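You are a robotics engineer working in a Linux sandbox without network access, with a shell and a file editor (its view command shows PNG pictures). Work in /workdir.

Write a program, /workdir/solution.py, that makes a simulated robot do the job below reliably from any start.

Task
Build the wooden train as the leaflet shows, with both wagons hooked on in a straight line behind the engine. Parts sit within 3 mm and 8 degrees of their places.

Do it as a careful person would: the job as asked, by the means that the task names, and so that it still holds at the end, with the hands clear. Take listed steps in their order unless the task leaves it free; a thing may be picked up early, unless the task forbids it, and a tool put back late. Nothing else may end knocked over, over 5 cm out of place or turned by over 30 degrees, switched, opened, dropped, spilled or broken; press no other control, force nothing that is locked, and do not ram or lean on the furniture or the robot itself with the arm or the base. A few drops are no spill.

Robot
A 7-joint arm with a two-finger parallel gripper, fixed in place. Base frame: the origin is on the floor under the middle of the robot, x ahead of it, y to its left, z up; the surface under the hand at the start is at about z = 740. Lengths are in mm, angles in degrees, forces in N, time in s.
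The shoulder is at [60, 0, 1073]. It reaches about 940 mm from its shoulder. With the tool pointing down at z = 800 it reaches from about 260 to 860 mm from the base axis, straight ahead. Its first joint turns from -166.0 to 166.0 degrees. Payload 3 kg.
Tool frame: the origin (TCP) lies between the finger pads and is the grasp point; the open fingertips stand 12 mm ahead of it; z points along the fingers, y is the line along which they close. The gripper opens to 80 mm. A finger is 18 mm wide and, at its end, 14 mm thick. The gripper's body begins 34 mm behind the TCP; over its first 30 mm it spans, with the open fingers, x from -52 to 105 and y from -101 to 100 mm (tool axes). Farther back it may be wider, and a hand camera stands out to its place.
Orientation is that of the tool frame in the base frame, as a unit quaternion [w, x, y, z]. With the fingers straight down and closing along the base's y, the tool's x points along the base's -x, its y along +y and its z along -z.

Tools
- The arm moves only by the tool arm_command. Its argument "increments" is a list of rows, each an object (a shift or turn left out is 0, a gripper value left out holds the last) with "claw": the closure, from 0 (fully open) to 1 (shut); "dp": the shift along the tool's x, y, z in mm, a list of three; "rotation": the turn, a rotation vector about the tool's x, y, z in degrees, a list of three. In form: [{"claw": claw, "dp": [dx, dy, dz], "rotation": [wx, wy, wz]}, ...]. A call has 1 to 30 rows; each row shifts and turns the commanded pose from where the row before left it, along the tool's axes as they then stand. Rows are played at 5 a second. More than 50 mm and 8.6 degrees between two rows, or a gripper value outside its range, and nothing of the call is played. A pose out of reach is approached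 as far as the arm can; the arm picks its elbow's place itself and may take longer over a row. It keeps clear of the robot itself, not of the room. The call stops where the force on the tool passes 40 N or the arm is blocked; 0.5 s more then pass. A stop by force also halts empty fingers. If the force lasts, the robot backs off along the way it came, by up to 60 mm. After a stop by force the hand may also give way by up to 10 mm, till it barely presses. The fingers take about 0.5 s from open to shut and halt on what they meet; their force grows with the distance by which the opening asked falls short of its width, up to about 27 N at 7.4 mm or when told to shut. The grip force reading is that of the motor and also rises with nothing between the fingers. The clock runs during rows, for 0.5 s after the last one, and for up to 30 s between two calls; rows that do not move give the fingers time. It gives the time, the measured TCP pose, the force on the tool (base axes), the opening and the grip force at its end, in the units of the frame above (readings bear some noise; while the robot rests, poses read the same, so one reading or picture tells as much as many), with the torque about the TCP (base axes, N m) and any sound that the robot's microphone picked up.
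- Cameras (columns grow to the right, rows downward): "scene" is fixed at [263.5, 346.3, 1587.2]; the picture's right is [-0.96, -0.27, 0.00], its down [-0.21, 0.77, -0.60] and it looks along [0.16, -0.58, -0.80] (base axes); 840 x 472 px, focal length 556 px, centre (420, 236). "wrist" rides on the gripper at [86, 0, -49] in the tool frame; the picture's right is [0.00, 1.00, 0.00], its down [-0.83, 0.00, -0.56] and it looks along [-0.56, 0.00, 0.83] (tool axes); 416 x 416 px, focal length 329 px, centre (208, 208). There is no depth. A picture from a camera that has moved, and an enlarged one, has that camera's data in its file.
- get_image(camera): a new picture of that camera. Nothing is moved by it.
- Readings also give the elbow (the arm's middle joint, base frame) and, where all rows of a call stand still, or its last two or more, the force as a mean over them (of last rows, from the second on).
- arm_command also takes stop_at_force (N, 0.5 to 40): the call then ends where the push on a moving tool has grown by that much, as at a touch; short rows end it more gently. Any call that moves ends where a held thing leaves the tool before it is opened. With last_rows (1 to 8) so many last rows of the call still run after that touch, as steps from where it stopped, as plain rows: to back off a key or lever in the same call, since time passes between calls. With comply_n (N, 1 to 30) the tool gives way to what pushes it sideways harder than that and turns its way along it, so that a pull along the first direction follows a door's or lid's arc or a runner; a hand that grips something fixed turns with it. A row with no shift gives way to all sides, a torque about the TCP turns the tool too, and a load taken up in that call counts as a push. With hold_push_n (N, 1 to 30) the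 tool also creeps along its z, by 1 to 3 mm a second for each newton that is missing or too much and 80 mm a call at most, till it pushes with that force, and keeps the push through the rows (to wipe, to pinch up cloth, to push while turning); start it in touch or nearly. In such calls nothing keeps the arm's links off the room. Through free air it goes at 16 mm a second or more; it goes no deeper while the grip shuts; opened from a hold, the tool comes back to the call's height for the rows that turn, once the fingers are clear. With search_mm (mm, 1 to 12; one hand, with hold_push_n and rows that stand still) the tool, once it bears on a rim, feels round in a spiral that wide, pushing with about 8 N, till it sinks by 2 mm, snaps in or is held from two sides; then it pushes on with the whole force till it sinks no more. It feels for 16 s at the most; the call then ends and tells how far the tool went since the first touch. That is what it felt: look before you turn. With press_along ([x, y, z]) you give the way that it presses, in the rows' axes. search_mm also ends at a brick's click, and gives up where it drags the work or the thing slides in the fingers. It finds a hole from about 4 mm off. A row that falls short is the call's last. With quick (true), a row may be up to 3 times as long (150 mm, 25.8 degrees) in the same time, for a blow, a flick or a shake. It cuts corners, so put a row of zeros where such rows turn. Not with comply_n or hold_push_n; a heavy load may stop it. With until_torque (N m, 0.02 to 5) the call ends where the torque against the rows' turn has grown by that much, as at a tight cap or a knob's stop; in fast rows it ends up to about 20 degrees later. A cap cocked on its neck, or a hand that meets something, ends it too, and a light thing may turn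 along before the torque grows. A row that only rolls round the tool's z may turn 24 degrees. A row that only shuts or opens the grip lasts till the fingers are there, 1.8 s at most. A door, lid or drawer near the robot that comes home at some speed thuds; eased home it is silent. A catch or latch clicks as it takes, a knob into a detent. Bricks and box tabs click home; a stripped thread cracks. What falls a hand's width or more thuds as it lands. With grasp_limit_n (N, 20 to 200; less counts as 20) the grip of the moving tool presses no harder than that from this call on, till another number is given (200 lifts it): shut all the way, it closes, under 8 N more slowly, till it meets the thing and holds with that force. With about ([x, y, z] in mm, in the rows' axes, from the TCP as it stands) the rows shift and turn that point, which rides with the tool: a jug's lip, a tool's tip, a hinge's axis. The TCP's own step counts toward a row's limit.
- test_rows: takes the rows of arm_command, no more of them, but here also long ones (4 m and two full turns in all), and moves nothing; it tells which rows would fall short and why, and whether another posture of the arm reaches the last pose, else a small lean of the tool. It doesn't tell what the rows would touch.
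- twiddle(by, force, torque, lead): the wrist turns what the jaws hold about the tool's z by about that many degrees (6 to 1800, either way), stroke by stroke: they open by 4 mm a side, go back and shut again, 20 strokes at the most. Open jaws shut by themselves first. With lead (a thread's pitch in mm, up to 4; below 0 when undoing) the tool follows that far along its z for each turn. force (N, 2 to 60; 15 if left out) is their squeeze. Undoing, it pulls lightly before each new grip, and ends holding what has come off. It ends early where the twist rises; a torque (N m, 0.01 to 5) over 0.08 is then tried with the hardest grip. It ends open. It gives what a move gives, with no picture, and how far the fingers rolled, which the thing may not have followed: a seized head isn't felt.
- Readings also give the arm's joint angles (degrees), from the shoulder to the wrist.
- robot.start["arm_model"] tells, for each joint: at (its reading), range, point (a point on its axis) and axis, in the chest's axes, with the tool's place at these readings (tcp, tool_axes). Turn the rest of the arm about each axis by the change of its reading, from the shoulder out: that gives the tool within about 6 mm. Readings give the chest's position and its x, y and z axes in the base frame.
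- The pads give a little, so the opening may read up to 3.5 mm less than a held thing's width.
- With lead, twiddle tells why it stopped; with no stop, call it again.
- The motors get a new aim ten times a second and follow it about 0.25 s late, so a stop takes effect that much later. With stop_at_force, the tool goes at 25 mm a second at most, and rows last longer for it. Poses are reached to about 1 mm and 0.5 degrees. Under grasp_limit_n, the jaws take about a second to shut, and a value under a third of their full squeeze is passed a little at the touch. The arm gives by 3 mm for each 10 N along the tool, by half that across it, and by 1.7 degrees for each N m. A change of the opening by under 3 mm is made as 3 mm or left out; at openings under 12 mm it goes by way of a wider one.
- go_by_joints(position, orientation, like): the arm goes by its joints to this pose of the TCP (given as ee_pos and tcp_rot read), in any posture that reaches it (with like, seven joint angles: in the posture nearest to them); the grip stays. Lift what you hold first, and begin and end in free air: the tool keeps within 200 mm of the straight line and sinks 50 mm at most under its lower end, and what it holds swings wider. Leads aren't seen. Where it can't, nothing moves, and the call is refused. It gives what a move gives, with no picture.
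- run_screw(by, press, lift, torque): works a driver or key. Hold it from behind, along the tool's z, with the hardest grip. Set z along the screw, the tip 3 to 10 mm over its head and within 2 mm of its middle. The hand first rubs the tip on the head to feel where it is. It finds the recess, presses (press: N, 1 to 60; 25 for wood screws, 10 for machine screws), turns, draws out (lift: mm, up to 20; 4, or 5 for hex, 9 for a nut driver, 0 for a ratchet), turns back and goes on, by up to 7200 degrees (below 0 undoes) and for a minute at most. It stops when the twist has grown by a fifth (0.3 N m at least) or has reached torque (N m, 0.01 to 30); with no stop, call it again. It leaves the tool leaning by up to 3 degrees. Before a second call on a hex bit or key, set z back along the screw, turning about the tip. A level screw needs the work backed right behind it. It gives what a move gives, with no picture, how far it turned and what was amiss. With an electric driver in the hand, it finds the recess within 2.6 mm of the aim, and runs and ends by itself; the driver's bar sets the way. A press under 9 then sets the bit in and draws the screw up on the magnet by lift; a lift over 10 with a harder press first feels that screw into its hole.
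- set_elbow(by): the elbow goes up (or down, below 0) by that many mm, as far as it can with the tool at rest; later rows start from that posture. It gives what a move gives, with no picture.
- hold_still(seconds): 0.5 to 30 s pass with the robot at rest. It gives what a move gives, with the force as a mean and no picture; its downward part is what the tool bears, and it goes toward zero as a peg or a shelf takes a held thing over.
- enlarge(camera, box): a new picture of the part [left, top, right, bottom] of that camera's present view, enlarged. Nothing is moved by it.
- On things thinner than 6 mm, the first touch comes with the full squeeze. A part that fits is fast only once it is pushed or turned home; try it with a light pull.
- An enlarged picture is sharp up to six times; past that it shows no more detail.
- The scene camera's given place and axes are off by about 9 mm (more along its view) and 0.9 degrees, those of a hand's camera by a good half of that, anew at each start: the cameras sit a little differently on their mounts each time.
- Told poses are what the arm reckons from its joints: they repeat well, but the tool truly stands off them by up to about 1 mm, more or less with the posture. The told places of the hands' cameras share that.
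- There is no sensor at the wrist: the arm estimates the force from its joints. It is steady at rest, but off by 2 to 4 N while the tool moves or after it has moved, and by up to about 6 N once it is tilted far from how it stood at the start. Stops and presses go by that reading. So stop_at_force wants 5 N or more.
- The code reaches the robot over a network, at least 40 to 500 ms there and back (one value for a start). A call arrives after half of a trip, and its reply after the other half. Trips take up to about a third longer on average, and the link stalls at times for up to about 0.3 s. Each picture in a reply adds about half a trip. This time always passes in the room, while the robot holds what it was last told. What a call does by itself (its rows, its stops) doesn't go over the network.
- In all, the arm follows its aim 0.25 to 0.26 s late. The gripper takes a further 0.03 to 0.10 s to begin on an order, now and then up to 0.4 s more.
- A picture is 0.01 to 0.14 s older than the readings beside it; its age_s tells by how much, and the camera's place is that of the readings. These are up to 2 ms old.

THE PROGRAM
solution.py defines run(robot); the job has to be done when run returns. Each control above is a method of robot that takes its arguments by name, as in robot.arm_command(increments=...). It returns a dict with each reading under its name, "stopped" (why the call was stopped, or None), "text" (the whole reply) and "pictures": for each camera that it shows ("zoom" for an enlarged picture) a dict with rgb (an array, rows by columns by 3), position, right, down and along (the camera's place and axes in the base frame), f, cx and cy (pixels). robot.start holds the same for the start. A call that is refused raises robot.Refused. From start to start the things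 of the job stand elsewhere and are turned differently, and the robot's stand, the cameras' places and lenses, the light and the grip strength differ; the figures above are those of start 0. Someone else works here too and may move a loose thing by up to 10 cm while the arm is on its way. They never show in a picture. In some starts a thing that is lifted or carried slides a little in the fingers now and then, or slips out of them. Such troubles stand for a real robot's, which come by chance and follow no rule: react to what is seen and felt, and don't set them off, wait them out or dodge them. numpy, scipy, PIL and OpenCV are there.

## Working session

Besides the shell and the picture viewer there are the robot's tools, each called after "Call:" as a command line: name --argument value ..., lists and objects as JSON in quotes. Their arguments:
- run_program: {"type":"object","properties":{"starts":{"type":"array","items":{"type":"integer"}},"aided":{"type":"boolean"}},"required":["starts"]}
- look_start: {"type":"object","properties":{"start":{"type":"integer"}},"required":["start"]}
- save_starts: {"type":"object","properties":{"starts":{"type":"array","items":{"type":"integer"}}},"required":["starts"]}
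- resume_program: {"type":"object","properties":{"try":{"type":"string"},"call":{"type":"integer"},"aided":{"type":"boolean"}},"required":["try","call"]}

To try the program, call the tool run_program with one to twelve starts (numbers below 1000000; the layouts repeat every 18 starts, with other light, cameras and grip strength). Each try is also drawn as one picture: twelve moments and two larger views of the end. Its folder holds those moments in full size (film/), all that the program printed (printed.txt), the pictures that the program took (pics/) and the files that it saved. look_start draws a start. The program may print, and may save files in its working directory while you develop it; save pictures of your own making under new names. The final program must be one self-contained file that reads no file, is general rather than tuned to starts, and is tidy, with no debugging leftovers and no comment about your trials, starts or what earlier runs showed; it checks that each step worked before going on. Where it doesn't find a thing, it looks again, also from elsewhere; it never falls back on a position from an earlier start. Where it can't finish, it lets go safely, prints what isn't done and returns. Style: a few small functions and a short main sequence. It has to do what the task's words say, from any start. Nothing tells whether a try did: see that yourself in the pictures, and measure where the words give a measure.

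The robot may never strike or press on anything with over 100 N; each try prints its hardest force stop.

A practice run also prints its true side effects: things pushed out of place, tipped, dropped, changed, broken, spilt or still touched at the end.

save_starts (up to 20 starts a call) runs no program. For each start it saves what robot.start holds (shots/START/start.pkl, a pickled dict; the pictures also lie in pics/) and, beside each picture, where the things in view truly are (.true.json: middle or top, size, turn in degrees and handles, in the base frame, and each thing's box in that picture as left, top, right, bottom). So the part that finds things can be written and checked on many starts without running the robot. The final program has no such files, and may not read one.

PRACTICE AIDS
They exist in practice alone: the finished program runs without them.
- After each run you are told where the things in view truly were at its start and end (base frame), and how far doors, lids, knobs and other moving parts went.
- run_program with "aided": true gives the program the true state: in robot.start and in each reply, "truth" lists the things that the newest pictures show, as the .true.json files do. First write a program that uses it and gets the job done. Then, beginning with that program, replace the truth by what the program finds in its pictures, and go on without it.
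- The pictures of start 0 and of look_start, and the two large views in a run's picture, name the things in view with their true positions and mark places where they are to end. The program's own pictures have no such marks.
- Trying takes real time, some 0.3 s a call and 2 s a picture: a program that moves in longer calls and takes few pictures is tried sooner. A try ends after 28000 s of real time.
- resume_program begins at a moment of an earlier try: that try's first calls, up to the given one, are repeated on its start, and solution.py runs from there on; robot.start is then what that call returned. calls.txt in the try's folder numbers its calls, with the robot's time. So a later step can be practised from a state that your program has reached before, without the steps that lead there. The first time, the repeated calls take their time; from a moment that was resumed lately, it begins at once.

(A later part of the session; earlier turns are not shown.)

View /workdir/dev/a.png

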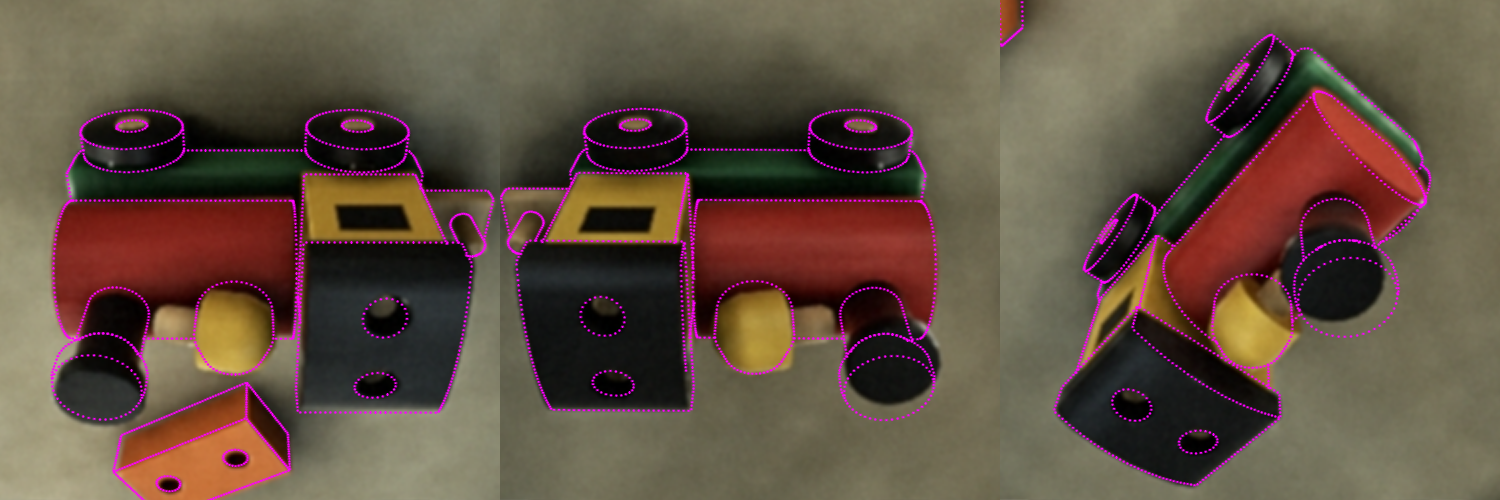

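```bash
cd /workdir && cat dev/m.py; K=3 C=4 python dev/m.py 083_start90:159r,166r,167r,170r,181r,182r,183r,187r,190r,191r,194r,195r
```

```text
__name__='x'; exec(open('/workdir/dev/show.py').read())
ims=[]
for a in sys.argv[1:]:
    run,ns=a.split(':'); S=stored(run)
    for b in ns.split(','):
        n=int(b.rstrip('rcb')); v,B,H,e=rebuild(S,n,after=b[-1]!='b'); k=float(os.environ.get('K',1))
        im=cv2.resize(show_colours(v),None,fx=k,fy=k) if b[-1]=='c' else overlay(v,[] if b[-1]=='r' else B+([H] if H else []),k)
        cv2.putText(im,run[-2:]+':'+b,(4,18),0,0.6,(0,255,255),2); ims.append(im)
montage(ims,min(len(ims),int(os.environ.get('C',4))),'/workdir/dev/a.png')
```

View /workdir/dev/a.png

```text
read_image /workdir/dev/a.png failed: ret.returncode=1, ret.stderr=b'convert: the picture is 4992x3744 pixels; each side may be at most 4096\n'
```

```bash
cd /workdir && K=1 C=4 python dev/m.py 083_start90:159r,166r,167r,170r,181r,182r,183r,187r,190r,191r,194r,195r
```

```text
(no output)
```

View /workdir/dev/a.png

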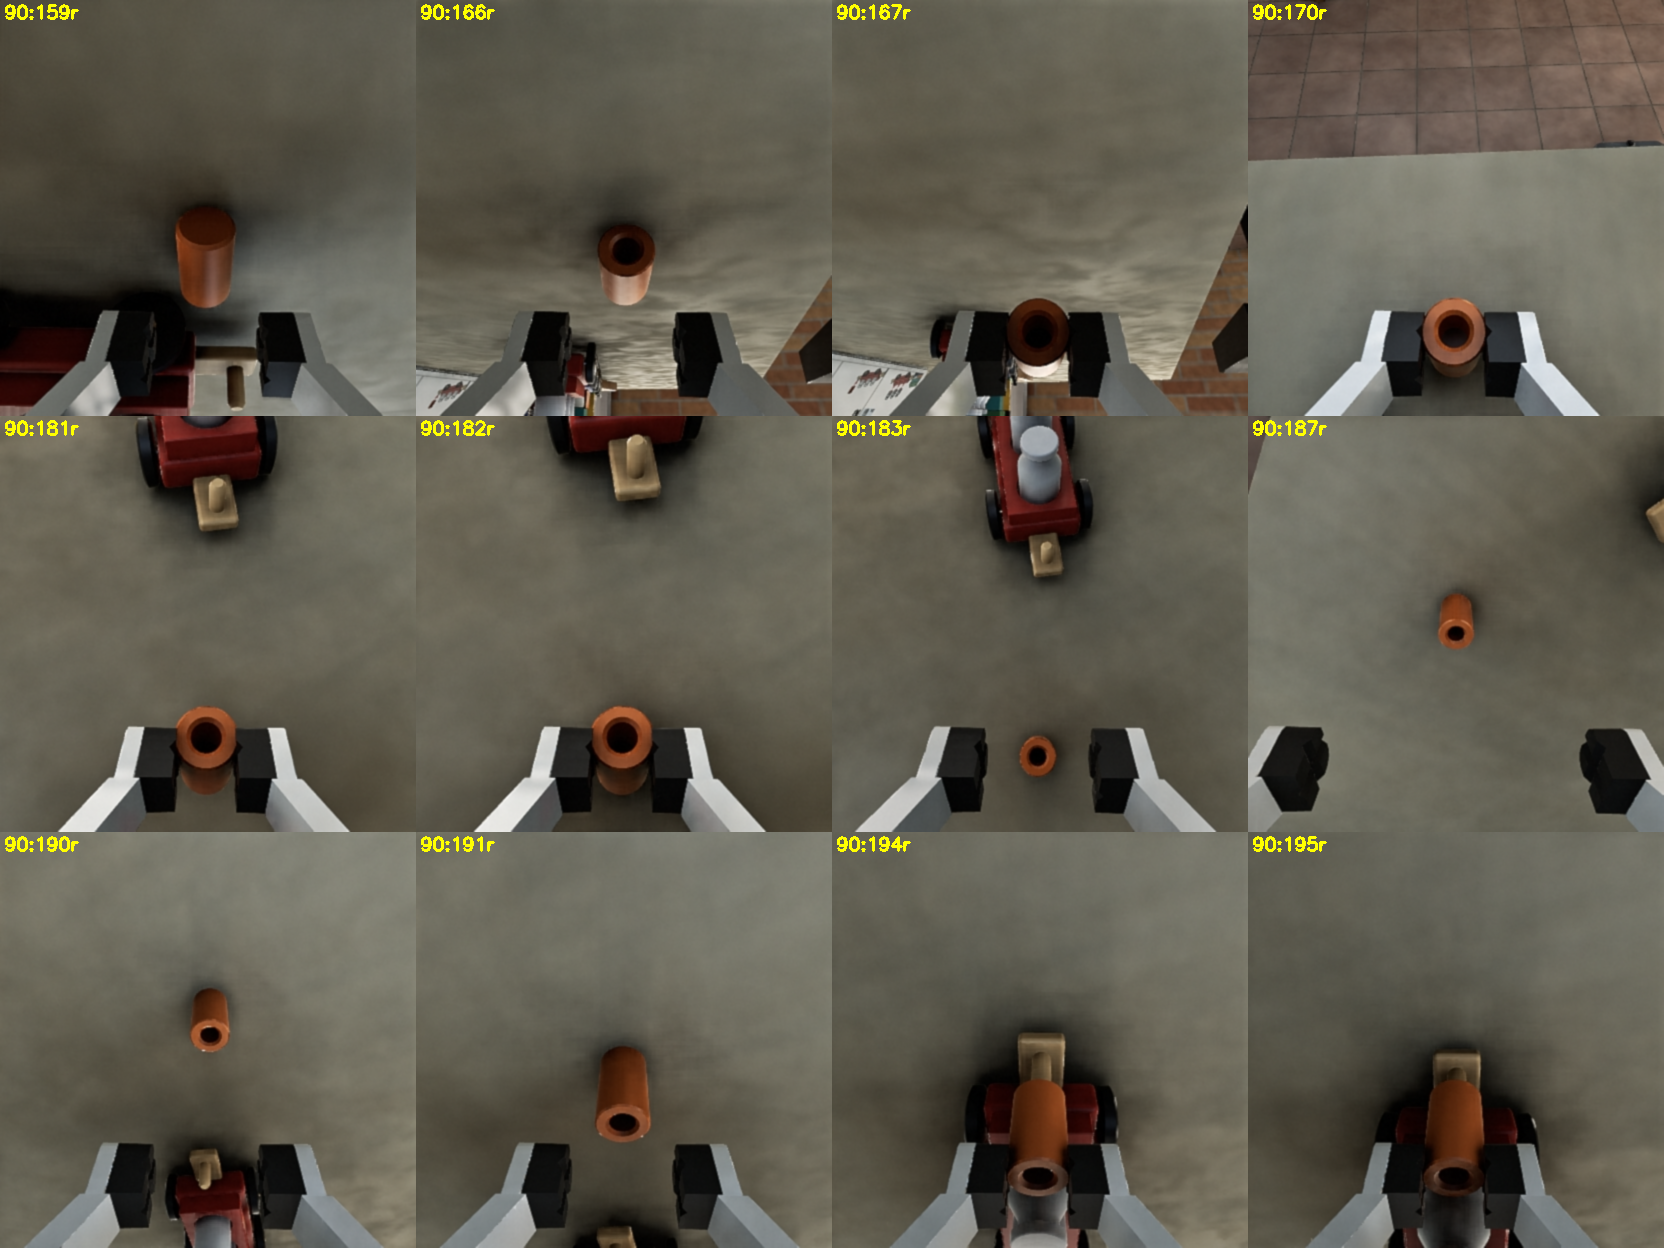

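```bash
cd /workdir && grep -n "MOVE 15\|locate lamp\|lowered.*lamp" runs/083_start91/log.txt | cut -c1-120; grep -n "MOVE 11\|locate lamp\|find lamp" runs/083_start90/log.txt | cut -c1-220 | head -14; cat src/35_find.py
```

```text
483:[431 t736] MOVE 15 lamp seat cost 10 grip [0.0, 0.0, 38.0] 19 p13 a0 from [-29.0, 701.0, 778.0, 43.0, 0.0, 0.0] to [
486:[435 t743]   locate lamp v[168] [-0.4, 1.0, -0.2, 0.0, -0.0, 0.9] sup/ov [(1.0, 0.96)] sh 1.00
488:[437 t745]   locate lamp v[168, 169] [-0.3, -0.0, 0.8, 0.0, -0.0, -0.0] sup/ov [(1.0, 0.97)] sh 1.00
501:[447 t761]   lowered True lamp [-0.2, 0.9, 0.1, 0.1, -0.0, 0.2]
25:[35 t60]   find lamp 17 [(0.98, 501, -425, 740, -1, 0)]
338:[300 t551] MOVE 11 lamp PARK cost 6 grip [0.0, 0.0, 25.0] 19 p13 a0 from [-44.0, 612.0, 765.0, 148.0, -0.0, 0.0] to [-47.0, 426.0, 765.0, 150.0, -0.0, 0.0]
341:[305 t564]   locate lamp v[118] [0.6, 1.7, 0.1, -0.0, -0.0, 0.3] sup/ov [(1.0, 0.96)] sh 1.00
343:[307 t566]   locate lamp v[118, 119] [-0.0, 0.1, 0.0, -0.0, 0.0, 0.5] sup/ov [(0.97, 0.93)] sh 1.00
356:[320 t594]   find lamp 3 [(0.98, 538, -438, 749, 116, 1), (0.95, 507, -429, 749, 8, 1)]
360:[326 t611]   find lamp 3 [(0.96, 538, -438, 749, 148, 1), (0.94, 507, -428, 750, 158, 1), (0.42, 521, -430, 740, 0, 0)]
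361:[326 t611] MOVE 11 milk wagon seat cost 0 grip [0.0, 0.0, 24.0] 52 p13 a0 from [-63.0, 662.0, 764.0, 126.0, -0.0, 0.0] to [-40.0, 545.0, 764.0, 111.0, -0.0, 0.0]
464:[416 t773]   locate lamp v[158] [-0.2, 0.1, -0.8, 0.3, 0.0, -0.0] sup/ov [(0.98, 0.96)] sh 1.00
467:[418 t775]   locate lamp v[158, 159] [0.2, 0.2, 0.0, -0.1, -0.0, -0.0] sup/ov [(0.96, 0.83)] sh 1.00
481:[433 t803]   locate lamp v[164] [-0.1, -0.1, 0.9, 0.1, -0.0, 0.1] sup/ov [(0.98, 0.98)] sh 1.00
486:[438 t814]   locate lamp v[165] [0.3, 0.2, 1.3, -0.6, -0.0, 0.0] sup/ov [(1.0, 0.89)] sh 1.00
489:[440 t816]   locate lamp v[165, 166] [-0.3, -0.2, 0.3, 0.2, 0.0, 0.0] sup/ov [(0.95, 0.46)] sh 1.00
542:[492 t922]   find lamp 3 [(0.92, 389, -533, 740, 0, 0), (0.49, 402, -555, 749, 119, 1)]
546:[498 t938]   find lamp 3 [(0.95, 389, -532, 740, 1, 0), (0.44, 401, -553, 750, 120, 1), (0.44, 410, -519, 750, -154, 1)]


# ---------------------------------------------------------------- finding things by colour

def open_pixels(view, blockers):
    """Where neither the hand nor one of the blockers is in the picture."""
    hidden = cv2.dilate(view.paint(view.cover), np.ones((7, 7))) | view.paint(blockers)
    return cv2.dilate(hidden, np.ones((3, 3))) == 0


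def window(view, shape, T, spare):
    """Corner and size of a square of the picture round a thing, with `spare` mm to each side."""
    middle = apply(T, shape.centre)
    half = int(min(1.2 * (shape.radius + spare) * view.scale(middle), view.size.max())) + 4
    return view.project(middle).round().astype(int) - half, 2 * half


def crop(image, corner, size):
    """A square of an image, zero where it lies outside."""
    matrix = np.float32(np.c_[np.eye(2), -corner])
    return cv2.warpAffine(image.astype(np.float32), matrix, (size, size))


def overlap(colour, shape, T, view, free):
    """How well a thing's outline and colours match the picture, and how much of it shows."""
    corner, size = window(view, shape, T, 5)
    if np.any(corner > view.size) or np.any(corner + size < 0):
        return 0.0, 0.0
    painted, free = view.paint([(shape, T)], (size, size), corner), crop(free, corner, size) > 0
    own = crop(view.colours[COLOURS.index(colour)], corner, size)
    depth = cv2.distanceTransform(np.uint8(painted == 0), cv2.DIST_L2, 3)
    halo = (depth > 2) & (depth < 3 + 0.3 * np.count_nonzero(painted) ** 0.5) & free
    hits, area = 0.0, 0
    for number in np.setdiff1d(painted, (0, UNKNOWN)):
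        patch = (painted == number) & free
        hits += crop(view.colours[number], corner, size)[patch].sum()
        area += patch.sum()
    shows = np.count_nonzero(painted[free]) / max(np.count_nonzero(painted), 1)
    return hits / max(area + own[halo].sum(), 1), shows


def presence(part, T, views, blockers, spread=(2, 2, 2, 6, 6, 1)):
    """How well a part's colour and edges show near a pose (0 to 1; None if hidden), and where."""
    shape, scores = part.shape, []
    views = [view for view in views if in_sight(shape.skin, shape, T, view, blockers)[1] > 0.2]
    T = fit(shape, T, views, blockers, spread, reaches=(4, 3, 2, 1.5, 1.2, 1))[0]
    for view in views:
        shown = in_sight(shape.skin, shape, T, view, blockers)[0]
        columns, rows = view.project(apply(T, shape.skin[shown])).round().astype(int).T
        colour = view.colours[shape.paint[shown], rows, columns]
        support = fit(shape, T, [view], blockers, (0.1,) * 6, reaches=(1.2,))[1]
        scores.append((colour.sum() / (len(colour) + 1) + support) / 2)
    return np.mean(scores) if scores else None, T


def seated(part, T, seat):
    """Is the pose T that of a part in its seat, with the play that it has there?"""
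    away = norm(apply(T, part.shape.centre) - apply(seat, part.shape.centre))
    return away < 3.5 and between(T[:3, 2], seat[:3, 2]) < 12


def leaned(seat, lean):
    """The pose of a part that leans to a side about the middle of its dowel."""
    return seat @ pose((0, 0, 7), (lean, 0, 0)) @ shift(z=-7)


def rocked(part, seat):
    """The poses that a part can have in its seat, upright or leaning to a side."""
    return [leaned(seat, lean) for lean in part.kind.rocks]


def at_home(part, seat, views, blockers):
    """How well a part shows in its seat; None if it is hidden."""
    spread = 0.5, 0.5, 0.2, 1, 1, 0.5
    fits = [presence(part, T, views, blockers, spread) for T in rocked(part, seat)]
    scores = [score * seated(part, T, seat) for score, T in fits if score is not None]
    return max(scores, default=None)


def unexplained(view, number, blockers):
    """How well each pixel matches a colour, where the hand and the blockers don't explain it."""
    painted = np.minimum(view.paint(blockers + view.cover), COLOURS.index('black'))
    same = cv2.dilate(np.uint8(painted == number), np.ones((5, 5)))
    return view.colours[number] * (1 - np.maximum(same, np.choose(painted, view.colours)))


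def colour_peak(colour, places, views, blockers):
    """The point by one of the places where the views show most of an unexplained colour."""
    maps = [cv2.GaussianBlur(unexplained(view, COLOURS.index(colour), blockers), (0, 0),
                             min(6 * view.scale(places.mean(0)), 15)) for view in views]
    for _ in range(2):
        merit = 0
        for view, spare in zip(views, maps):
            columns, rows = view.project(places).clip(0, view.size - 1).astype(int).T
            merit += spare[rows, columns] * view.inside(view.project(places))
        peak = places[merit.argmax()]
        places = peak + np.array(list(product(range(-12, 13, 2), repeat=3)))
    return peak


def tumbled(part, place, views, blockers, count=500):
    """Rough poses near a place that put a part's colours on those of the views, the best first.

    They come from many random poses, each of which climbs by ever smaller random steps.
    """
    shape, random = part.shape, np.random.default_rng(0)
    sample = random.choice(len(shape.skin), 200)
    points = (shape.skin[sample] - shape.centre).astype(np.float32)
    numbers, layers = np.unique(shape.paint[sample], return_inverse=True)
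    maps = []
    for view in views:
        own = np.stack([unexplained(view, number, blockers) for number in numbers])
        vague = np.maximum(own.max(0) / 2, 0.3 * ~open_pixels(view, blockers))
        maps.append(np.stack([cv2.GaussianBlur(np.float32(layer), (0, 0), 2 * view.scale(place))
                              for layer in np.maximum(own, vague)]))

    def merits(middles, turns):
        spots = points @ np.float32(turns.transpose(0, 2, 1)) + np.float32(middles[:, None])
        total = -np.maximum(0, TABLE - spots[..., 2].min(1)) / 20
        for view, spare in zip(views, maps):
            pixels = view.project(spots)
            columns, rows = pixels.clip(0, view.size - 1).astype(int).T
            spread = (pixels - pixels.mean(1, keepdims=True)) / view.scale(place) / shape.radius
            area = np.sqrt(np.linalg.det(spread.transpose(0, 2, 1) @ spread)) / len(points)
            total += 5 * area * (2 * spare[layers[:, None], rows, columns].mean(0) - 1)
        return total

    middles = place + random.normal(0, shape.radius / 5, (count, 3))
    turns = Rotation.from_quat(random.normal(size=(count, 4))).as_matrix()
    best = merits(middles, turns)
    for size in np.geomspace(0.4, 0.02, 120):
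        there = middles + random.normal(0, size * shape.radius / 3, (count, 3))
        turned = Rotation.from_rotvec(random.normal(0, size, (count, 3))).as_matrix() @ turns
        merit = merits(there, turned)
        up = merit > best
        best[up], middles[up], turns[up] = merit[up], there[up], turned[up]
    given = []
    for i in np.argsort(-best):
        T = pose(middles[i], Rotation.from_matrix(turns[i]).as_rotvec(degrees=True))
        T = part.kind.righted(T @ shift(*-shape.centre))
        if best[i] > 0 and all(max(differ(T, other)) > 15 for other in given):
            given.append(T)
            yield T


def askew(part, places, views, blockers):
    """Scores and poses of a part that lies anyhow by one of the places."""
    peak = colour_peak(part.kind.colour, places, views, blockers)
    for start in islice(tumbled(part, peak, views, blockers), 16):
        score, T = presence(part, start, views, blockers, (2, 2, 2, 8, 8, 8))
        if (score or 0) > 0.5:
            score, T = presence(part, T, views, blockers, (2, 2, 2, 8, 8, 8))
        if (score or 0) > 0.6:
            yield score, part.kind.righted(T)


def whereabouts(part, seat, views, blockers):
    """The seat if a part is in it, its pose if it is perched above that, and else None."""
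    score = at_home(part, seat, views, blockers)
    if score is None or score > (0.8 if any(part.kind.rocks) else 0.7):
        return seat
    leans = [(0, 0)] + [(24 * x, 24 * y) for x, y, _ in circle(1, n=8)]
    fits = [presence(part, seat @ pose((0, 0, rise), (*lean, 0)), views, blockers)
            for rise, lean in product((5, 12), leans)]
    if part.kind.turn == 0 or score < 0.55:
        fits += askew(part, apply(seat, part.shape.skin + 8 * UP), views, blockers)
    score, T = max(((score + 0.08, seat) if seated(part, T, seat) else (score, T)
                    for score, T in [(score, seat)] + fits if score is not None),
                   key=lambda entry: entry[0])
    return T if score > 0.5 else None


def strangers(view, colours, blockers):
    """Places on the table where the view shows a thing of these colours that is no blocker."""
    free = cv2.erode(np.uint8(open_pixels(view, blockers)), np.ones((21, 21)))
    painted = view.colours[[COLOURS.index(colour) for colour in colours]].max(0) > 0.8
    solid = cv2.morphologyEx(painted * free, cv2.MORPH_OPEN, np.ones((9, 9)))
    _, _, stats, middles = cv2.connectedComponentsWithStats(solid)
    places, areas = view.ground(middles[1:], TABLE + 10), stats[1:, cv2.CC_STAT_AREA]
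    return [place for place, area in zip(places, areas) if area > 150 * view.scale(place) ** 2]


def guesses(thing, rest, view, free):
    """Rough poses of a thing on the blobs of its colours; `rest` is the way it lies."""
    paints = [thing.kind.colour] + [part.kind.colour for part, _ in thing.load[::-1]]
    mains, numbers = ([COLOURS.index(colour) for colour in dict.fromkeys(colours)][:4]
                      for colours in (paints, paints + thing.shape.colours))
    own = np.uint8(view.colours[mains].max(0) * free > 0.5)
    if thing.load:
        own = cv2.morphologyEx(own, cv2.MORPH_CLOSE, np.ones((5, 5)))
    solid = cv2.morphologyEx(own, cv2.MORPH_OPEN, np.ones((4, 4)))
    _, _, stats, middles = cv2.connectedComponentsWithStats(solid)
    centre, turn = apply(rest, thing.shape.centre), thing.kind.turn if rest[2, 2] > 0.9 else 360
    for area, middle in zip(stats[1:, cv2.CC_STAT_AREA], middles[1:]):
        foot = view.ground(middle, TABLE + centre[2]) - (0, 0, centre[2])
        poses = [pose(foot, (0, 0, yaw)) @ shift(*-centre[:2]) @ rest
                 for yaw in range(0, max(turn, 1), 4 if thing.shape.radius > 50 else 10)]
        corner, size = window(view, thing.shape, poses[0], 0)
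        expected = np.isin(view.paint([(thing.shape, poses[0])], (size, size), corner), mains).sum()
        if not 0.2 * expected < area < 4 * expected or polar(foot)[1] > 940:
            continue
        slack, zoom, found = size // 4, min(1, 120 / size), []
        maps = [crop((2 * view.colours[number] - 1) * free, corner - slack, size + 2 * slack)
                for number in numbers]
        patch = cv2.resize(np.dstack(maps), None, fx=zoom, fy=zoom, interpolation=cv2.INTER_AREA)
        for T in poses:
            painted = view.paint([(thing.shape, T)], (round(size * zoom),) * 2, corner, zoom)
            template = np.float32(painted[..., None] == numbers)
            _, merit, _, at = cv2.minMaxLoc(cv2.matchTemplate(patch, template, cv2.TM_CCORR))
            there = view.ground(middle + np.array(at) / zoom - slack, TABLE + centre[2]) - foot
            found.append((merit / zoom ** 2, shift(*there[:2]) @ T))
        best = int(np.argmax([merit for merit, _ in found]))
        for i in (best, best - len(found) // 2) if turn == 360 else (best,):
            if found[i][0] > 0.25 * expected:
                yield found[i][1]


def likeness(colour, shape, T, views, frees, blockers):
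    """How well edges and colours agree with a pose (0 to 1), and how many views' worth show it."""
    total, shown = 0.0, 1e-6
    for view, free in zip(views, frees):
        if overlap(colour, shape, T, view, free)[1] > 0.3:
            near, support, _ = fit(shape, T, [view], blockers, flat(2, 1), reaches=(4, 2.5, 1.2))
            match, shows = overlap(colour, shape, near, view, free)
            total, shown = total + shows ** 2 * (match + support) / 2, shown + shows ** 2
    return total / shown, shown


def flat(slide, turn):
    """The spread of a thing that rests on the table."""
    return slide, slide, 0.01, 0.01, 0.01, turn


def find(thing, views, blockers, rests=(np.eye(4),), hints=()):
    """Poses at which a thing shows in the views, with their likeness, the best first."""
    frees, found = [open_pixels(view, blockers) for view in views], []
    for view, free in zip(views, frees):
        for T in chain(*[guesses(thing, rest, view, free) for rest in rests], hints):
            if any(score > 0.75 and norm(twist(inv(T) @ other)) < 20 for score, other in found):
                continue
            T, support, _ = fit(thing.shape, T, [view], blockers, flat(5, 6), reaches=ROUGH)
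            if support > 0.5 and overlap(thing.kind.colour, thing.shape, T, view, free)[0] > 0.3:
                score, shown = likeness(thing.kind.colour, thing.shape, T, views, frees, blockers)
                found.append((score * min(1, 0.5 + shown), T))
    return sorted(found, key=lambda entry: -entry[0])


def standing(thing, views, blockers):
    """Score and pose of a thing on the table, near to where it was; a vehicle may have rolled."""
    free, starts = open_pixels(views[-1], blockers), [thing.kind.grounded(thing.pose)]
    if thing.kind.turn == 360:
        starts += [starts[0] @ shift(x) for x in (5, -5, 10, -10, 15, -15)]
        starts += [starts[0] @ spin(z=180)] * thing.loose
    best = 0.0, thing.pose
    for start in starts:
        T, support, _ = fit(thing.shape, start, views, blockers, (3, 3, 0.5, 0.1, 0.1, 3),
                            reaches=(5, 4, 2.5, 1.5, 1, 0.7))
        match = overlap(thing.kind.colour, thing.shape, T, views[-1], free)[0]
        if support > 0.4 and match > 0.2 and (support + match) / 2 > best[0] + 0.005:
            best = (support + match) / 2, T
        if support > 0.85 and match > 0.8:
            break
    return best


def coupled(T, seat):
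    """Is T the pose of a wagon that has its eye on the pin, and stands in line?"""
    return norm(apply(T, EYE) - apply(seat, EYE)) < 5 and differ(T, seat)[1] < 5


def hooked(wagon, seat, views, blockers):
    """Does a wagon stand level in its seat, rather than with its eye on top of the pin?"""
    propped = wagon.pose @ pose((37, 0, 17), (0, 7, 0)) @ shift(-37, 0, -17)
    level, tilted = (fit(wagon.shape, T, views, blockers, (2, 2, 0.5, 0.1, 0.5, 1))[1]
                     for T in (wagon.pose, propped))
    return level > tilted and coupled(wagon.pose, seat)


def find_leaflet(shape, views):
    """The pose at which the sheet's foot and sides best part white from other colours."""
    inner = [(15, y, 0) for y in np.linspace(-190, 190, 11)]
    outer = [(-15, y, 0) for _, y, _ in inner]
    for side, up in product((-1, 1), (30, 70, 110, 150, 190)):
        inner, outer = inner + [(up, side * 197, 0)], outer + [(up, side * 225, 0)]
    probes = apply(spin(y=-60), inner + outer)
    offsets, heights = probes[:, :2] @ (1, 1j), TABLE + probes[:, 2].clip(min=0)
    whites = [cv2.blur(view.colours[COLOURS.index('white')], (9, 9)) for view in views]
    for view, white in zip(views, whites):
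        white[~open_pixels(view, [])] = np.nan
    azimuths = np.median([polar(view.eye)[0] for view in views]) + np.arange(-50, 51, 2.5)
    grid = np.array(list(product(azimuths, range(450, 950, 20), range(-60, 61, 5))))
    for _ in range(2):
        places = SHOULDER[0] + grid[:, 1] * np.exp(1j * np.radians(grid[:, 0]))
        headings = grid[:, 0] + grid[:, 2]
        plan = places[:, None] + np.exp(1j * np.radians(headings[:, None])) * offsets
        points, merit = np.dstack([plan.real, plan.imag, np.broadcast_to(heights, plan.shape)]), 0
        for view, white in zip(views, whites):
            pixels = view.project(points).astype(np.float32)
            seen = cv2.remap(white, pixels, None, cv2.INTER_NEAREST, borderValue=np.nan)
            merit += np.nansum(seen[:, :len(inner)] - seen[:, len(inner):] - 0.3, 1)
        best = merit.argmax()
        T = pose((places[best].real, places[best].imag, TABLE), (0, 0, headings[best]))
        grid = grid[best] + np.array(list(product(np.linspace(-1, 1, 9), repeat=3))) * (2.5, 20, 5)
    return fit(shape, T, views, [], flat(10, 3), reaches=(12, 8, 5, 4))[0]


# ---------------------------------------------------------------- the camera's place on the hand

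def reconcile(shape, poses, views):
    """The correction of the told camera pose under which a thing's poses in several views agree.

    Returns the common pose, the correction, and the greatest disagreement left, in pixels.
    """
    marks = shape.skin[::50]
    seen = [view.project(apply(T, marks)) for T, view in zip(poses, views)]

    def unpack(x):
        return levelled(poses[0]) @ pose((*x[:2], 0), (0, 0, x[2])), pose(x[3:6], x[6:])

    def misses(x):
        T, correction = unpack(x)
        for view in views:
            view.pose = view.told @ correction
        return np.ravel([view.project(apply(T, marks)) - at for view, at in zip(views, seen)])

    result = least_squares(lambda x: np.r_[misses(x), x[3:] * (1, 1, 1, 5, 5, 5)], np.zeros(9),
                           loss='soft_l1')
    left = misses(result.x).reshape(len(views), -1)
    return *unpack(result.x), np.sqrt(np.mean(left ** 2, 1)).max()


def calibrate(shape, T, correction, views, blockers):
    """Fit a thing's pose on the table and the camera's correction to the edges in all views."""
    for reach in (5, 4, 3, 2, 1.5, 1, 0.7, 0.7):
        normal, right = np.diag(1 / np.square(flat(5, 5) + (5, 5, 5, 1, 1, 1))), np.zeros(12)
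        for view in views:
            chosen, _ = visible_edges(shape, T, view, blockers)
            pixels = max(2.0, reach * view.scale(T[:3, 3]))
            points, offset, strength, slope = match_edges(shape, T, view, chosen, pixels)
            rows = np.c_[motion_rows(points, slope, T), -motion_rows(points, slope, view.pose)]
            weight = strength / (1 + (2.5 * offset / pixels) ** 2) ** 2
            normal += rows.T @ (rows * weight[:, None])
            right += rows.T @ (weight * offset)
        change = np.linalg.solve(normal, right)
        T = T @ pose(change[:3], change[3:6])
        correction = correction @ pose(change[6:9], change[9:])
        for view in views:
            view.pose = view.told @ correction
    return T, correction
```

```bash
cd /workdir && cat src/30_vision.py; sed -n 60,151p src/10_geometry.py
```

```text
# ---------------------------------------------------------------- pictures

UNKNOWN = 255  # the colour number of a hole


def ramp(x, zero, one):
    return np.clip((x - zero) / (one - zero), 0, 1)


def tones(rgb):
    """Two logarithmic colour differences and the brightness of each pixel."""
    logs = np.log(cv2.GaussianBlur(np.asarray(rgb, np.float32), (0, 0), 1.0) + 8)
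    r, g, b = cv2.split(logs)
    return cv2.merge([r - (g + b) / 2, 0.866 * (g - b), logs.max(2)])


def commonest_tint(pictures):
    """The colour that fills most of these pictures: that of the table."""
    tints = np.vstack([tones(p['rgb'])[::4, ::4, :2].reshape(-1, 2) for p in pictures])
    counts, xs, ys = np.histogram2d(*tints.T, bins=150, range=[(-1.5, 1.5)] * 2)
    i, j = np.unravel_index(cv2.GaussianBlur(counts, (0, 0), 2).argmax(), counts.shape)
    return np.array([xs[i], ys[j]]) + 0.01


def table_tone(tone, tint):
    """The table's tone all over a picture, carried on smoothly behind the things on it."""
    small = tone[4::8, 4::8]
    smooth = norm(small - cv2.blur(tone, (9, 9))[4::8, 4::8], axis=2) < 0.04

    def likeness(reference, *widths):
        return smooth * np.exp(-np.sum(((small - reference) / widths) ** 2, 2) / 2) + 1e-12

    mean = np.r_[tint, 0]
    for widths in ((0.03, 0.03, 99), (0.03, 0.03, 0.5), (0.03, 0.03, 0.3)):
        mean = np.average(small.reshape(-1, 3), 0, likeness(mean, *widths).ravel())
    field, gate = mean, likeness(mean, 0.04, 0.04, 0.3) > 0.1
    for _ in range(2):
        weight = gate * likeness(field, 0.04, 0.04, 0.25)
        mixed = cv2.GaussianBlur(np.dstack([small * weight[..., None], weight]), (0, 0), 5)
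        field = (mixed[..., :3] + 0.05 * mean) / (mixed[..., 3:] + 0.05)
    return cv2.resize(field.astype(np.float32), tone.shape[1::-1])


def colour_maps(rgb, tint):
    """For each of COLOURS, how well each pixel matches it (0 to 1)."""
    tone = tones(rgb)
    x, y, level = cv2.split(tone - table_tone(tone, tint))
    strength, hue = cv2.cartToPolar(x, y, angleInDegrees=True)
    bluish = -0.7 * (x + y)

    def band(low, high, least, soft=8):
        off = np.abs(wrap(hue - (low + high) / 2)) - (high - low) / 2
        return ramp(off, soft, 0) * ramp(strength, 0.6 * least, least)

    pale = ramp(strength, 0.55, 0.4)
    white = np.maximum(ramp(bluish, 0.04, 0.09) * ramp(level, -0.6, -0.35), ramp(level, 0.15, 0.3))
    dark = np.maximum(ramp(level, -0.6, -0.9), ramp(bluish, 0.03, 0.08) * ramp(level, -0.2, -0.45))
    maps = {'table': ramp(strength, 0.12, 0.06) * ramp(np.abs(level + 0.3), 0.7, 0.5),
            'red': band(-20, 10, 0.45), 'orange': band(16, 34, 0.45), 'wood': band(20, 50, 0.17),
            'yellow': band(42, 70, 0.35, 6), 'green': band(135, 176, 0.25),
            'teal': band(182, 203, 0.4), 'blue': band(203, 235, 0.6),
            'white': white * pale * ramp(bluish, -0.08, -0.02), 'black': dark * pale}
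    return np.stack([maps[colour] for colour in COLOURS]).astype(np.float32)


class View:
    """A picture with its camera; `cover` lists (shape, pose) of the hand's things in view."""

    def __init__(self, picture, correction=np.eye(4), cover=(), tint=None):
        axes = np.c_[picture['right'], picture['down'], picture['along']]
        self.told = pose(picture['position'], Rotation.from_matrix(axes).as_rotvec(degrees=True))
        self.pose = self.told @ correction
        self.f = picture['f']
        self.centre = np.array([picture['cx'], picture['cy']]) - 0.5
        self.image = cv2.GaussianBlur(np.asarray(picture['rgb'], np.float32), (0, 0), 0.7)
        self.size = np.array(self.image.shape[1::-1])
        self.cover = list(cover)
        self.colours = None if tint is None else colour_maps(picture['rgb'], tint)

    @property
    def eye(self):
        return self.pose[:3, 3]

    def project(self, points):
        local = (points - self.eye) @ self.pose[:3, :3]
        return self.centre + self.f * local[..., :2] / np.maximum(local[..., 2:], 1e-3)

    def inside(self, pixels, margin=3):
        return np.all((pixels >= margin) & (pixels <= self.size - 1 - margin), axis=-1)

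    def ground(self, pixels, z=TABLE):
        """Where the rays of these pixels meet the level plane at height z."""
        flat = (np.asarray(pixels, float) - self.centre) / self.f
        rays = np.concatenate([flat, np.ones_like(flat[..., :1])], -1) @ self.pose[:3, :3].T
        return self.eye + rays * (z - self.eye[2]) / np.minimum(rays[..., 2:], -1e-3)

    def scale(self, point):
        """Pixels to the millimetre at a point."""
        return self.f / max((point - self.eye) @ self.pose[:3, 2], 1.0)

    def outline(self, corners):
        """The polygon that a convex solid covers in the picture."""
        depth = (corners - self.eye) @ self.pose[:3, 2] - 20
        if depth.min() < 0:
            ahead, behind = np.meshgrid(np.flatnonzero(depth > 0), np.flatnonzero(depth <= 0))
            a, b = corners[ahead.ravel()], corners[behind.ravel()]
            share = (depth[ahead] / (depth[ahead] - depth[behind])).reshape(-1, 1)
            corners = np.vstack([corners[depth > 0], a + (b - a) * share])
        if len(corners) < 3:
            return None
        return cv2.convexHull(self.project(corners).astype(np.float32))[:, 0]

    def paint(self, bodies, size=None, origin=(0, 0), zoom=1.0):
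        """A picture of colour numbers (0 where nothing is) of (shape, pose) bodies."""
        canvas = np.zeros(tuple(self.size[::-1] if size is None else size), np.uint8)
        for shape, T in bodies:
            patches = [(COLOURS.index(c), v) for c, v in zip(shape.colours, shape.corners)]
            patches += [(UNKNOWN, rim) for rim, facing in shape.rims
                        if facing * T[:3, 2] @ (self.eye - apply(T, rim[0])) > 0]
            for number, corners in patches:
                polygon = self.outline(apply(T, corners))
                if polygon is not None:
                    polygon = ((polygon - origin + 0.5) * zoom - 0.5) * 8
                    cv2.fillConvexPoly(canvas, polygon.round().astype(np.int32), number, shift=3)
        return canvas

    def steps(self, pixels, normals, reach):
        """Offset and strength of the best colour step along each normal, within reach."""
        s = np.arange(-np.ceil(reach) - 1, np.ceil(reach) + 1.1, 0.5)
        line = pixels[:, None] + normals[:, None] * s[:, None]
        aside = normals[:, None, ::-1] * (1, -1)
        profile = sum(cv2.remap(self.image, (line + k * aside).astype(np.float32), None,
                                cv2.INTER_LINEAR, borderMode=cv2.BORDER_REPLICATE)
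                      for k in (-1, 0, 1)) / 3
        change = profile[:, 2:] - profile[:, :-2]
        grey = change.mean(2)
        step = np.sqrt(grey ** 2 + 3 * np.sum((change - grey[..., None]) ** 2, 2))
        step /= profile[:, 1:-1].mean(2) + 50
        before, at, after, s = step[:, :-2], step[:, 1:-1], step[:, 2:], s[2:-2]
        merit = (at >= before) * (at >= after) * np.minimum(at, 0.2) * np.exp(-(s / reach) ** 2)
        best = np.arange(len(pixels)), merit.argmax(1)
        bend = np.minimum(before[best] - 2 * at[best] + after[best], -1e-6)
        offset = s[best[1]] + 0.25 * np.clip((before[best] - after[best]) / bend, -1, 1)
        return offset, ramp(at[best], 0.02, 0.07) * (merit[best] > 0)


# ---------------------------------------------------------------- fitting models to edges

ROUGH = 7, 5, 4, 3, 2  # how far off edges are sought, round by round, from a rough guess


def in_sight(points, shape, T, view, blockers):
    """Numbers of those of a shape's points that show in the view, and their share of all that
    the shape itself doesn't hide."""
    chosen = np.flatnonzero(~shape.hides(points, apply(inv(T), view.eye)))
    count = max(len(chosen), 1)
    chosen = chosen[view.inside(view.project(apply(T, points[chosen])))]
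    for margin, bodies in ((-1.0, view.cover), (0.3, blockers)):
        for other, where in bodies:
            local, eye = apply(inv(where) @ T, points[chosen]), apply(inv(where), view.eye)
            aside = norm(np.cross(unit(local - eye), other.centre - eye), axis=1)
            if np.any(aside < other.radius):
                chosen = chosen[~other.hides(local, eye, margin)]
    return chosen, len(chosen) / count


def visible_edges(shape, T, view, blockers):
    """Like in_sight, for the points of the shape's outline and sharp edges."""
    sight = unit(apply(inv(T), view.eye) - shape.edge)
    left, right = np.sum(sight * shape.left, 1), np.sum(sight * shape.right, 1)
    edges = np.flatnonzero((left * right < 0) | (shape.sharp & (left > 0.1) & (right > 0.1)))
    chosen, share = in_sight(shape.edge[edges], shape, T, view, blockers)
    return edges[chosen], share


def match_edges(shape, T, view, chosen, reach):
    """For edge points: their places, offsets to the picture's edges (px), weights, and how
    the offsets change per mm of the points' movement."""
    points = apply(T, shape.edge[chosen])
    pixels = view.project(points)
    along = unit(view.project(points + 0.1 * shape.tangent[chosen] @ T[:3, :3].T) - pixels)
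    normals = along[:, ::-1] * (-1, 1)
    offset, strength = view.steps(pixels, normals, reach)
    slope = np.stack([np.sum((view.project(points + 0.01 * axis) - pixels) * normals, 1) * 100
                      for axis in np.eye(3)], 1)
    return points, offset, strength, slope


def motion_rows(points, slope, frame):
    """How the offsets change with a shift and turn about the axes of a frame."""
    local = slope @ frame[:3, :3]
    return np.c_[local, np.radians(np.cross(apply(inv(frame), points), local))]


def fit(shape, T, views, blockers, spread, axes=np.eye(4), reaches=(4, 2.5, 1.5, 1, 0.7)):
    """Move a pose to where the shape's edges meet those of the pictures.

    spread is how far it may be off along and about the given axes. Returns the pose, the share
    of its visible edges that were found in the last view, and the share of edges that is visible.
    """
    frame = axes.copy()
    frame[:3, 3] = apply(T, shape.centre)
    prior, change, start = np.diag(1 / np.square(spread)), np.zeros(6), inv(frame) @ T
    seen_at, support, share = None, 0.0, 0.0
    for reach in reaches:
        if seen_at is None or norm(change - seen_at) > 1.5:
            seen_at = change.copy()
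            sights = [(view, *visible_edges(shape, T, view, blockers)) for view in views]
            sights = [sight for sight in sights if len(sight[1]) >= 12]
            if not sights:
                return T, 0.0, 0.0
            share = max(sight[2] for sight in sights)
        normal, right = prior.copy(), -prior @ change
        moved = frame @ pose(change[:3], change[3:])
        for view, chosen, _ in sights:
            pixels = max(2.0, reach * view.scale(frame[:3, 3]))
            points, offset, strength, slope = match_edges(shape, T, view, chosen, pixels)
            rows = motion_rows(points, slope, moved)
            weight = strength / (1 + (2.5 * offset / pixels) ** 2) ** 2
            normal += rows.T @ (rows * weight[:, None])
            right += rows.T @ (weight * offset)
            support = np.mean((strength > 0.3) & (np.abs(offset) < 0.6 * pixels))
        change = change + np.linalg.solve(normal, right)
        T = frame @ pose(change[:3], change[3:]) @ start
    return T, support, share
# ---------------------------------------------------------------- shapes

def circle(radius, x=0.0, y=0.0, z=0.0, n=24):
    a = np.linspace(0, 2 * np.pi, n, endpoint=False)
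    return np.c_[x + radius * np.cos(a), y + radius * np.sin(a), np.full(n, float(z))]


def lathe(profile, x=0.0, y=0.0, n=24):
    """Corners of a turned solid whose profile is a list of (radius, height)."""
    return np.vstack([circle(r, x, y, z, n) for r, z in profile])


def box(xs, ys, zs, bevel=0.0):
    corners = np.array(list(product(xs, ys, zs)), float)
    inward = np.sign(corners.mean(0) - corners) * bevel
    return np.vstack([corners + inward * (1 - axis) for axis in np.eye(3)])


class Shape:
    """A union of coloured convex solids, with the rims of its holes."""

    def __init__(self, solids, rims=()):
        self.colours = [colour for colour, _ in solids]
        self.rims = list(rims)
        hulls = [ConvexHull(corners) for _, corners in solids]
        self.corners = [hull.points[hull.vertices] for hull in hulls]
        self.planes = [np.unique(hull.equations.round(5), axis=0).astype(np.float32)
                       for hull in hulls]
        edges = [self._edges(hull) for hull in hulls] + [self._rim(rim) for rim in self.rims]
        self.edge, self.tangent, self.left, self.right = (np.vstack(e) for e in zip(*edges))
        self.sharp = np.sum(self.left * self.right, 1) < 0.3
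        self.sharp |= np.all(self.left == self.right, 1)
        self.skin, solid = self._skin(hulls)
        self.paint = np.array([COLOURS.index(colour) for colour in self.colours])[solid]
        self.centre = (self.skin.min(0) + self.skin.max(0)) / 2
        self.radius = norm(self.skin - self.centre, axis=1).max()

    @staticmethod
    def _edges(hull):
        """Points along the hull's edges, their directions and the two faces' normals."""
        normals, spacing, rows = hull.equations[:, :3], max(1.5, hull.area ** 0.5 / 100), []
        for i, j in product(range(len(normals)), range(3)):
            k = hull.neighbors[i, j]
            if k > i and normals[i] @ normals[k] < 0.9999:
                a, b = hull.points[np.delete(hull.simplices[i], j)]
                n = int(norm(b - a) / spacing) + 1
                rows += [(a + (b - a) * (s + 0.5) / n, b - a, normals[i], normals[k])
                         for s in range(n)]
        points, along, left, right = np.array(rows).transpose(1, 0, 2)
        return points, unit(along), left, right

    @staticmethod
    def _rim(rim):
        points, facing = rim
        normals = np.tile([0.0, 0.0, facing], (len(points), 1))
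        return points, unit(np.roll(points, -1, 0) - np.roll(points, 1, 0)), normals, normals

    @staticmethod
    def _skin(hulls):
        """An even scatter of points over the surface, and the solids that they lie on."""
        points, solids, spacing = [], [], max(3.0, max(hull.area for hull in hulls) ** 0.5 / 50)
        for solid, hull in enumerate(hulls):
            for corners in hull.points[hull.simplices]:
                n = int(norm(corners - np.roll(corners, 1, 0), axis=1).max() / spacing) + 1
                i, j = np.triu_indices(n + 1)
                points.append(np.c_[i, j - i, n - j] @ corners / n)
                solids += [solid] * len(i)
        points = np.vstack(points)
        _, first = np.unique((points / spacing).round(), axis=0, return_index=True)
        return points[first], np.array(solids)[first]

    def joined(self, bodies):
        """This shape with other (shape, pose) bodies fixed to it."""
        bodies = [(self, np.eye(4))] + bodies
        return Shape([(colour, apply(T, corners)) for shape, T in bodies
                      for colour, corners in zip(shape.colours, shape.corners)],
                     [(apply(T, rim), facing) for shape, T in bodies for rim, facing in shape.rims])

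    def hides(self, points, eye, margin=0.3):
        """Which points (shape's frame) are hidden from the eye by this shape?"""
        hidden = np.zeros(len(points), bool)
        rays = (points - eye).astype(np.float32)
        for planes, corners in zip(self.planes, self.corners):
            middle = corners.mean(0)
            aside = norm(np.cross(unit(rays), middle - eye), axis=1)
            near = np.flatnonzero(aside < norm(corners - middle, axis=1).max() + abs(margin))
            height = (planes[:, :3] @ eye + planes[:, 3] + margin).astype(np.float32)
            slope = rays[near] @ planes[:, :3].T
            t = -height / np.where(slope == 0, np.float32(1e-9), slope)
            enter = np.where(slope < 0, t, 0).max(1)
            hidden[near] |= enter < np.where(slope >= 0, t, 1).min(1).clip(max=1)
        return hidden
```

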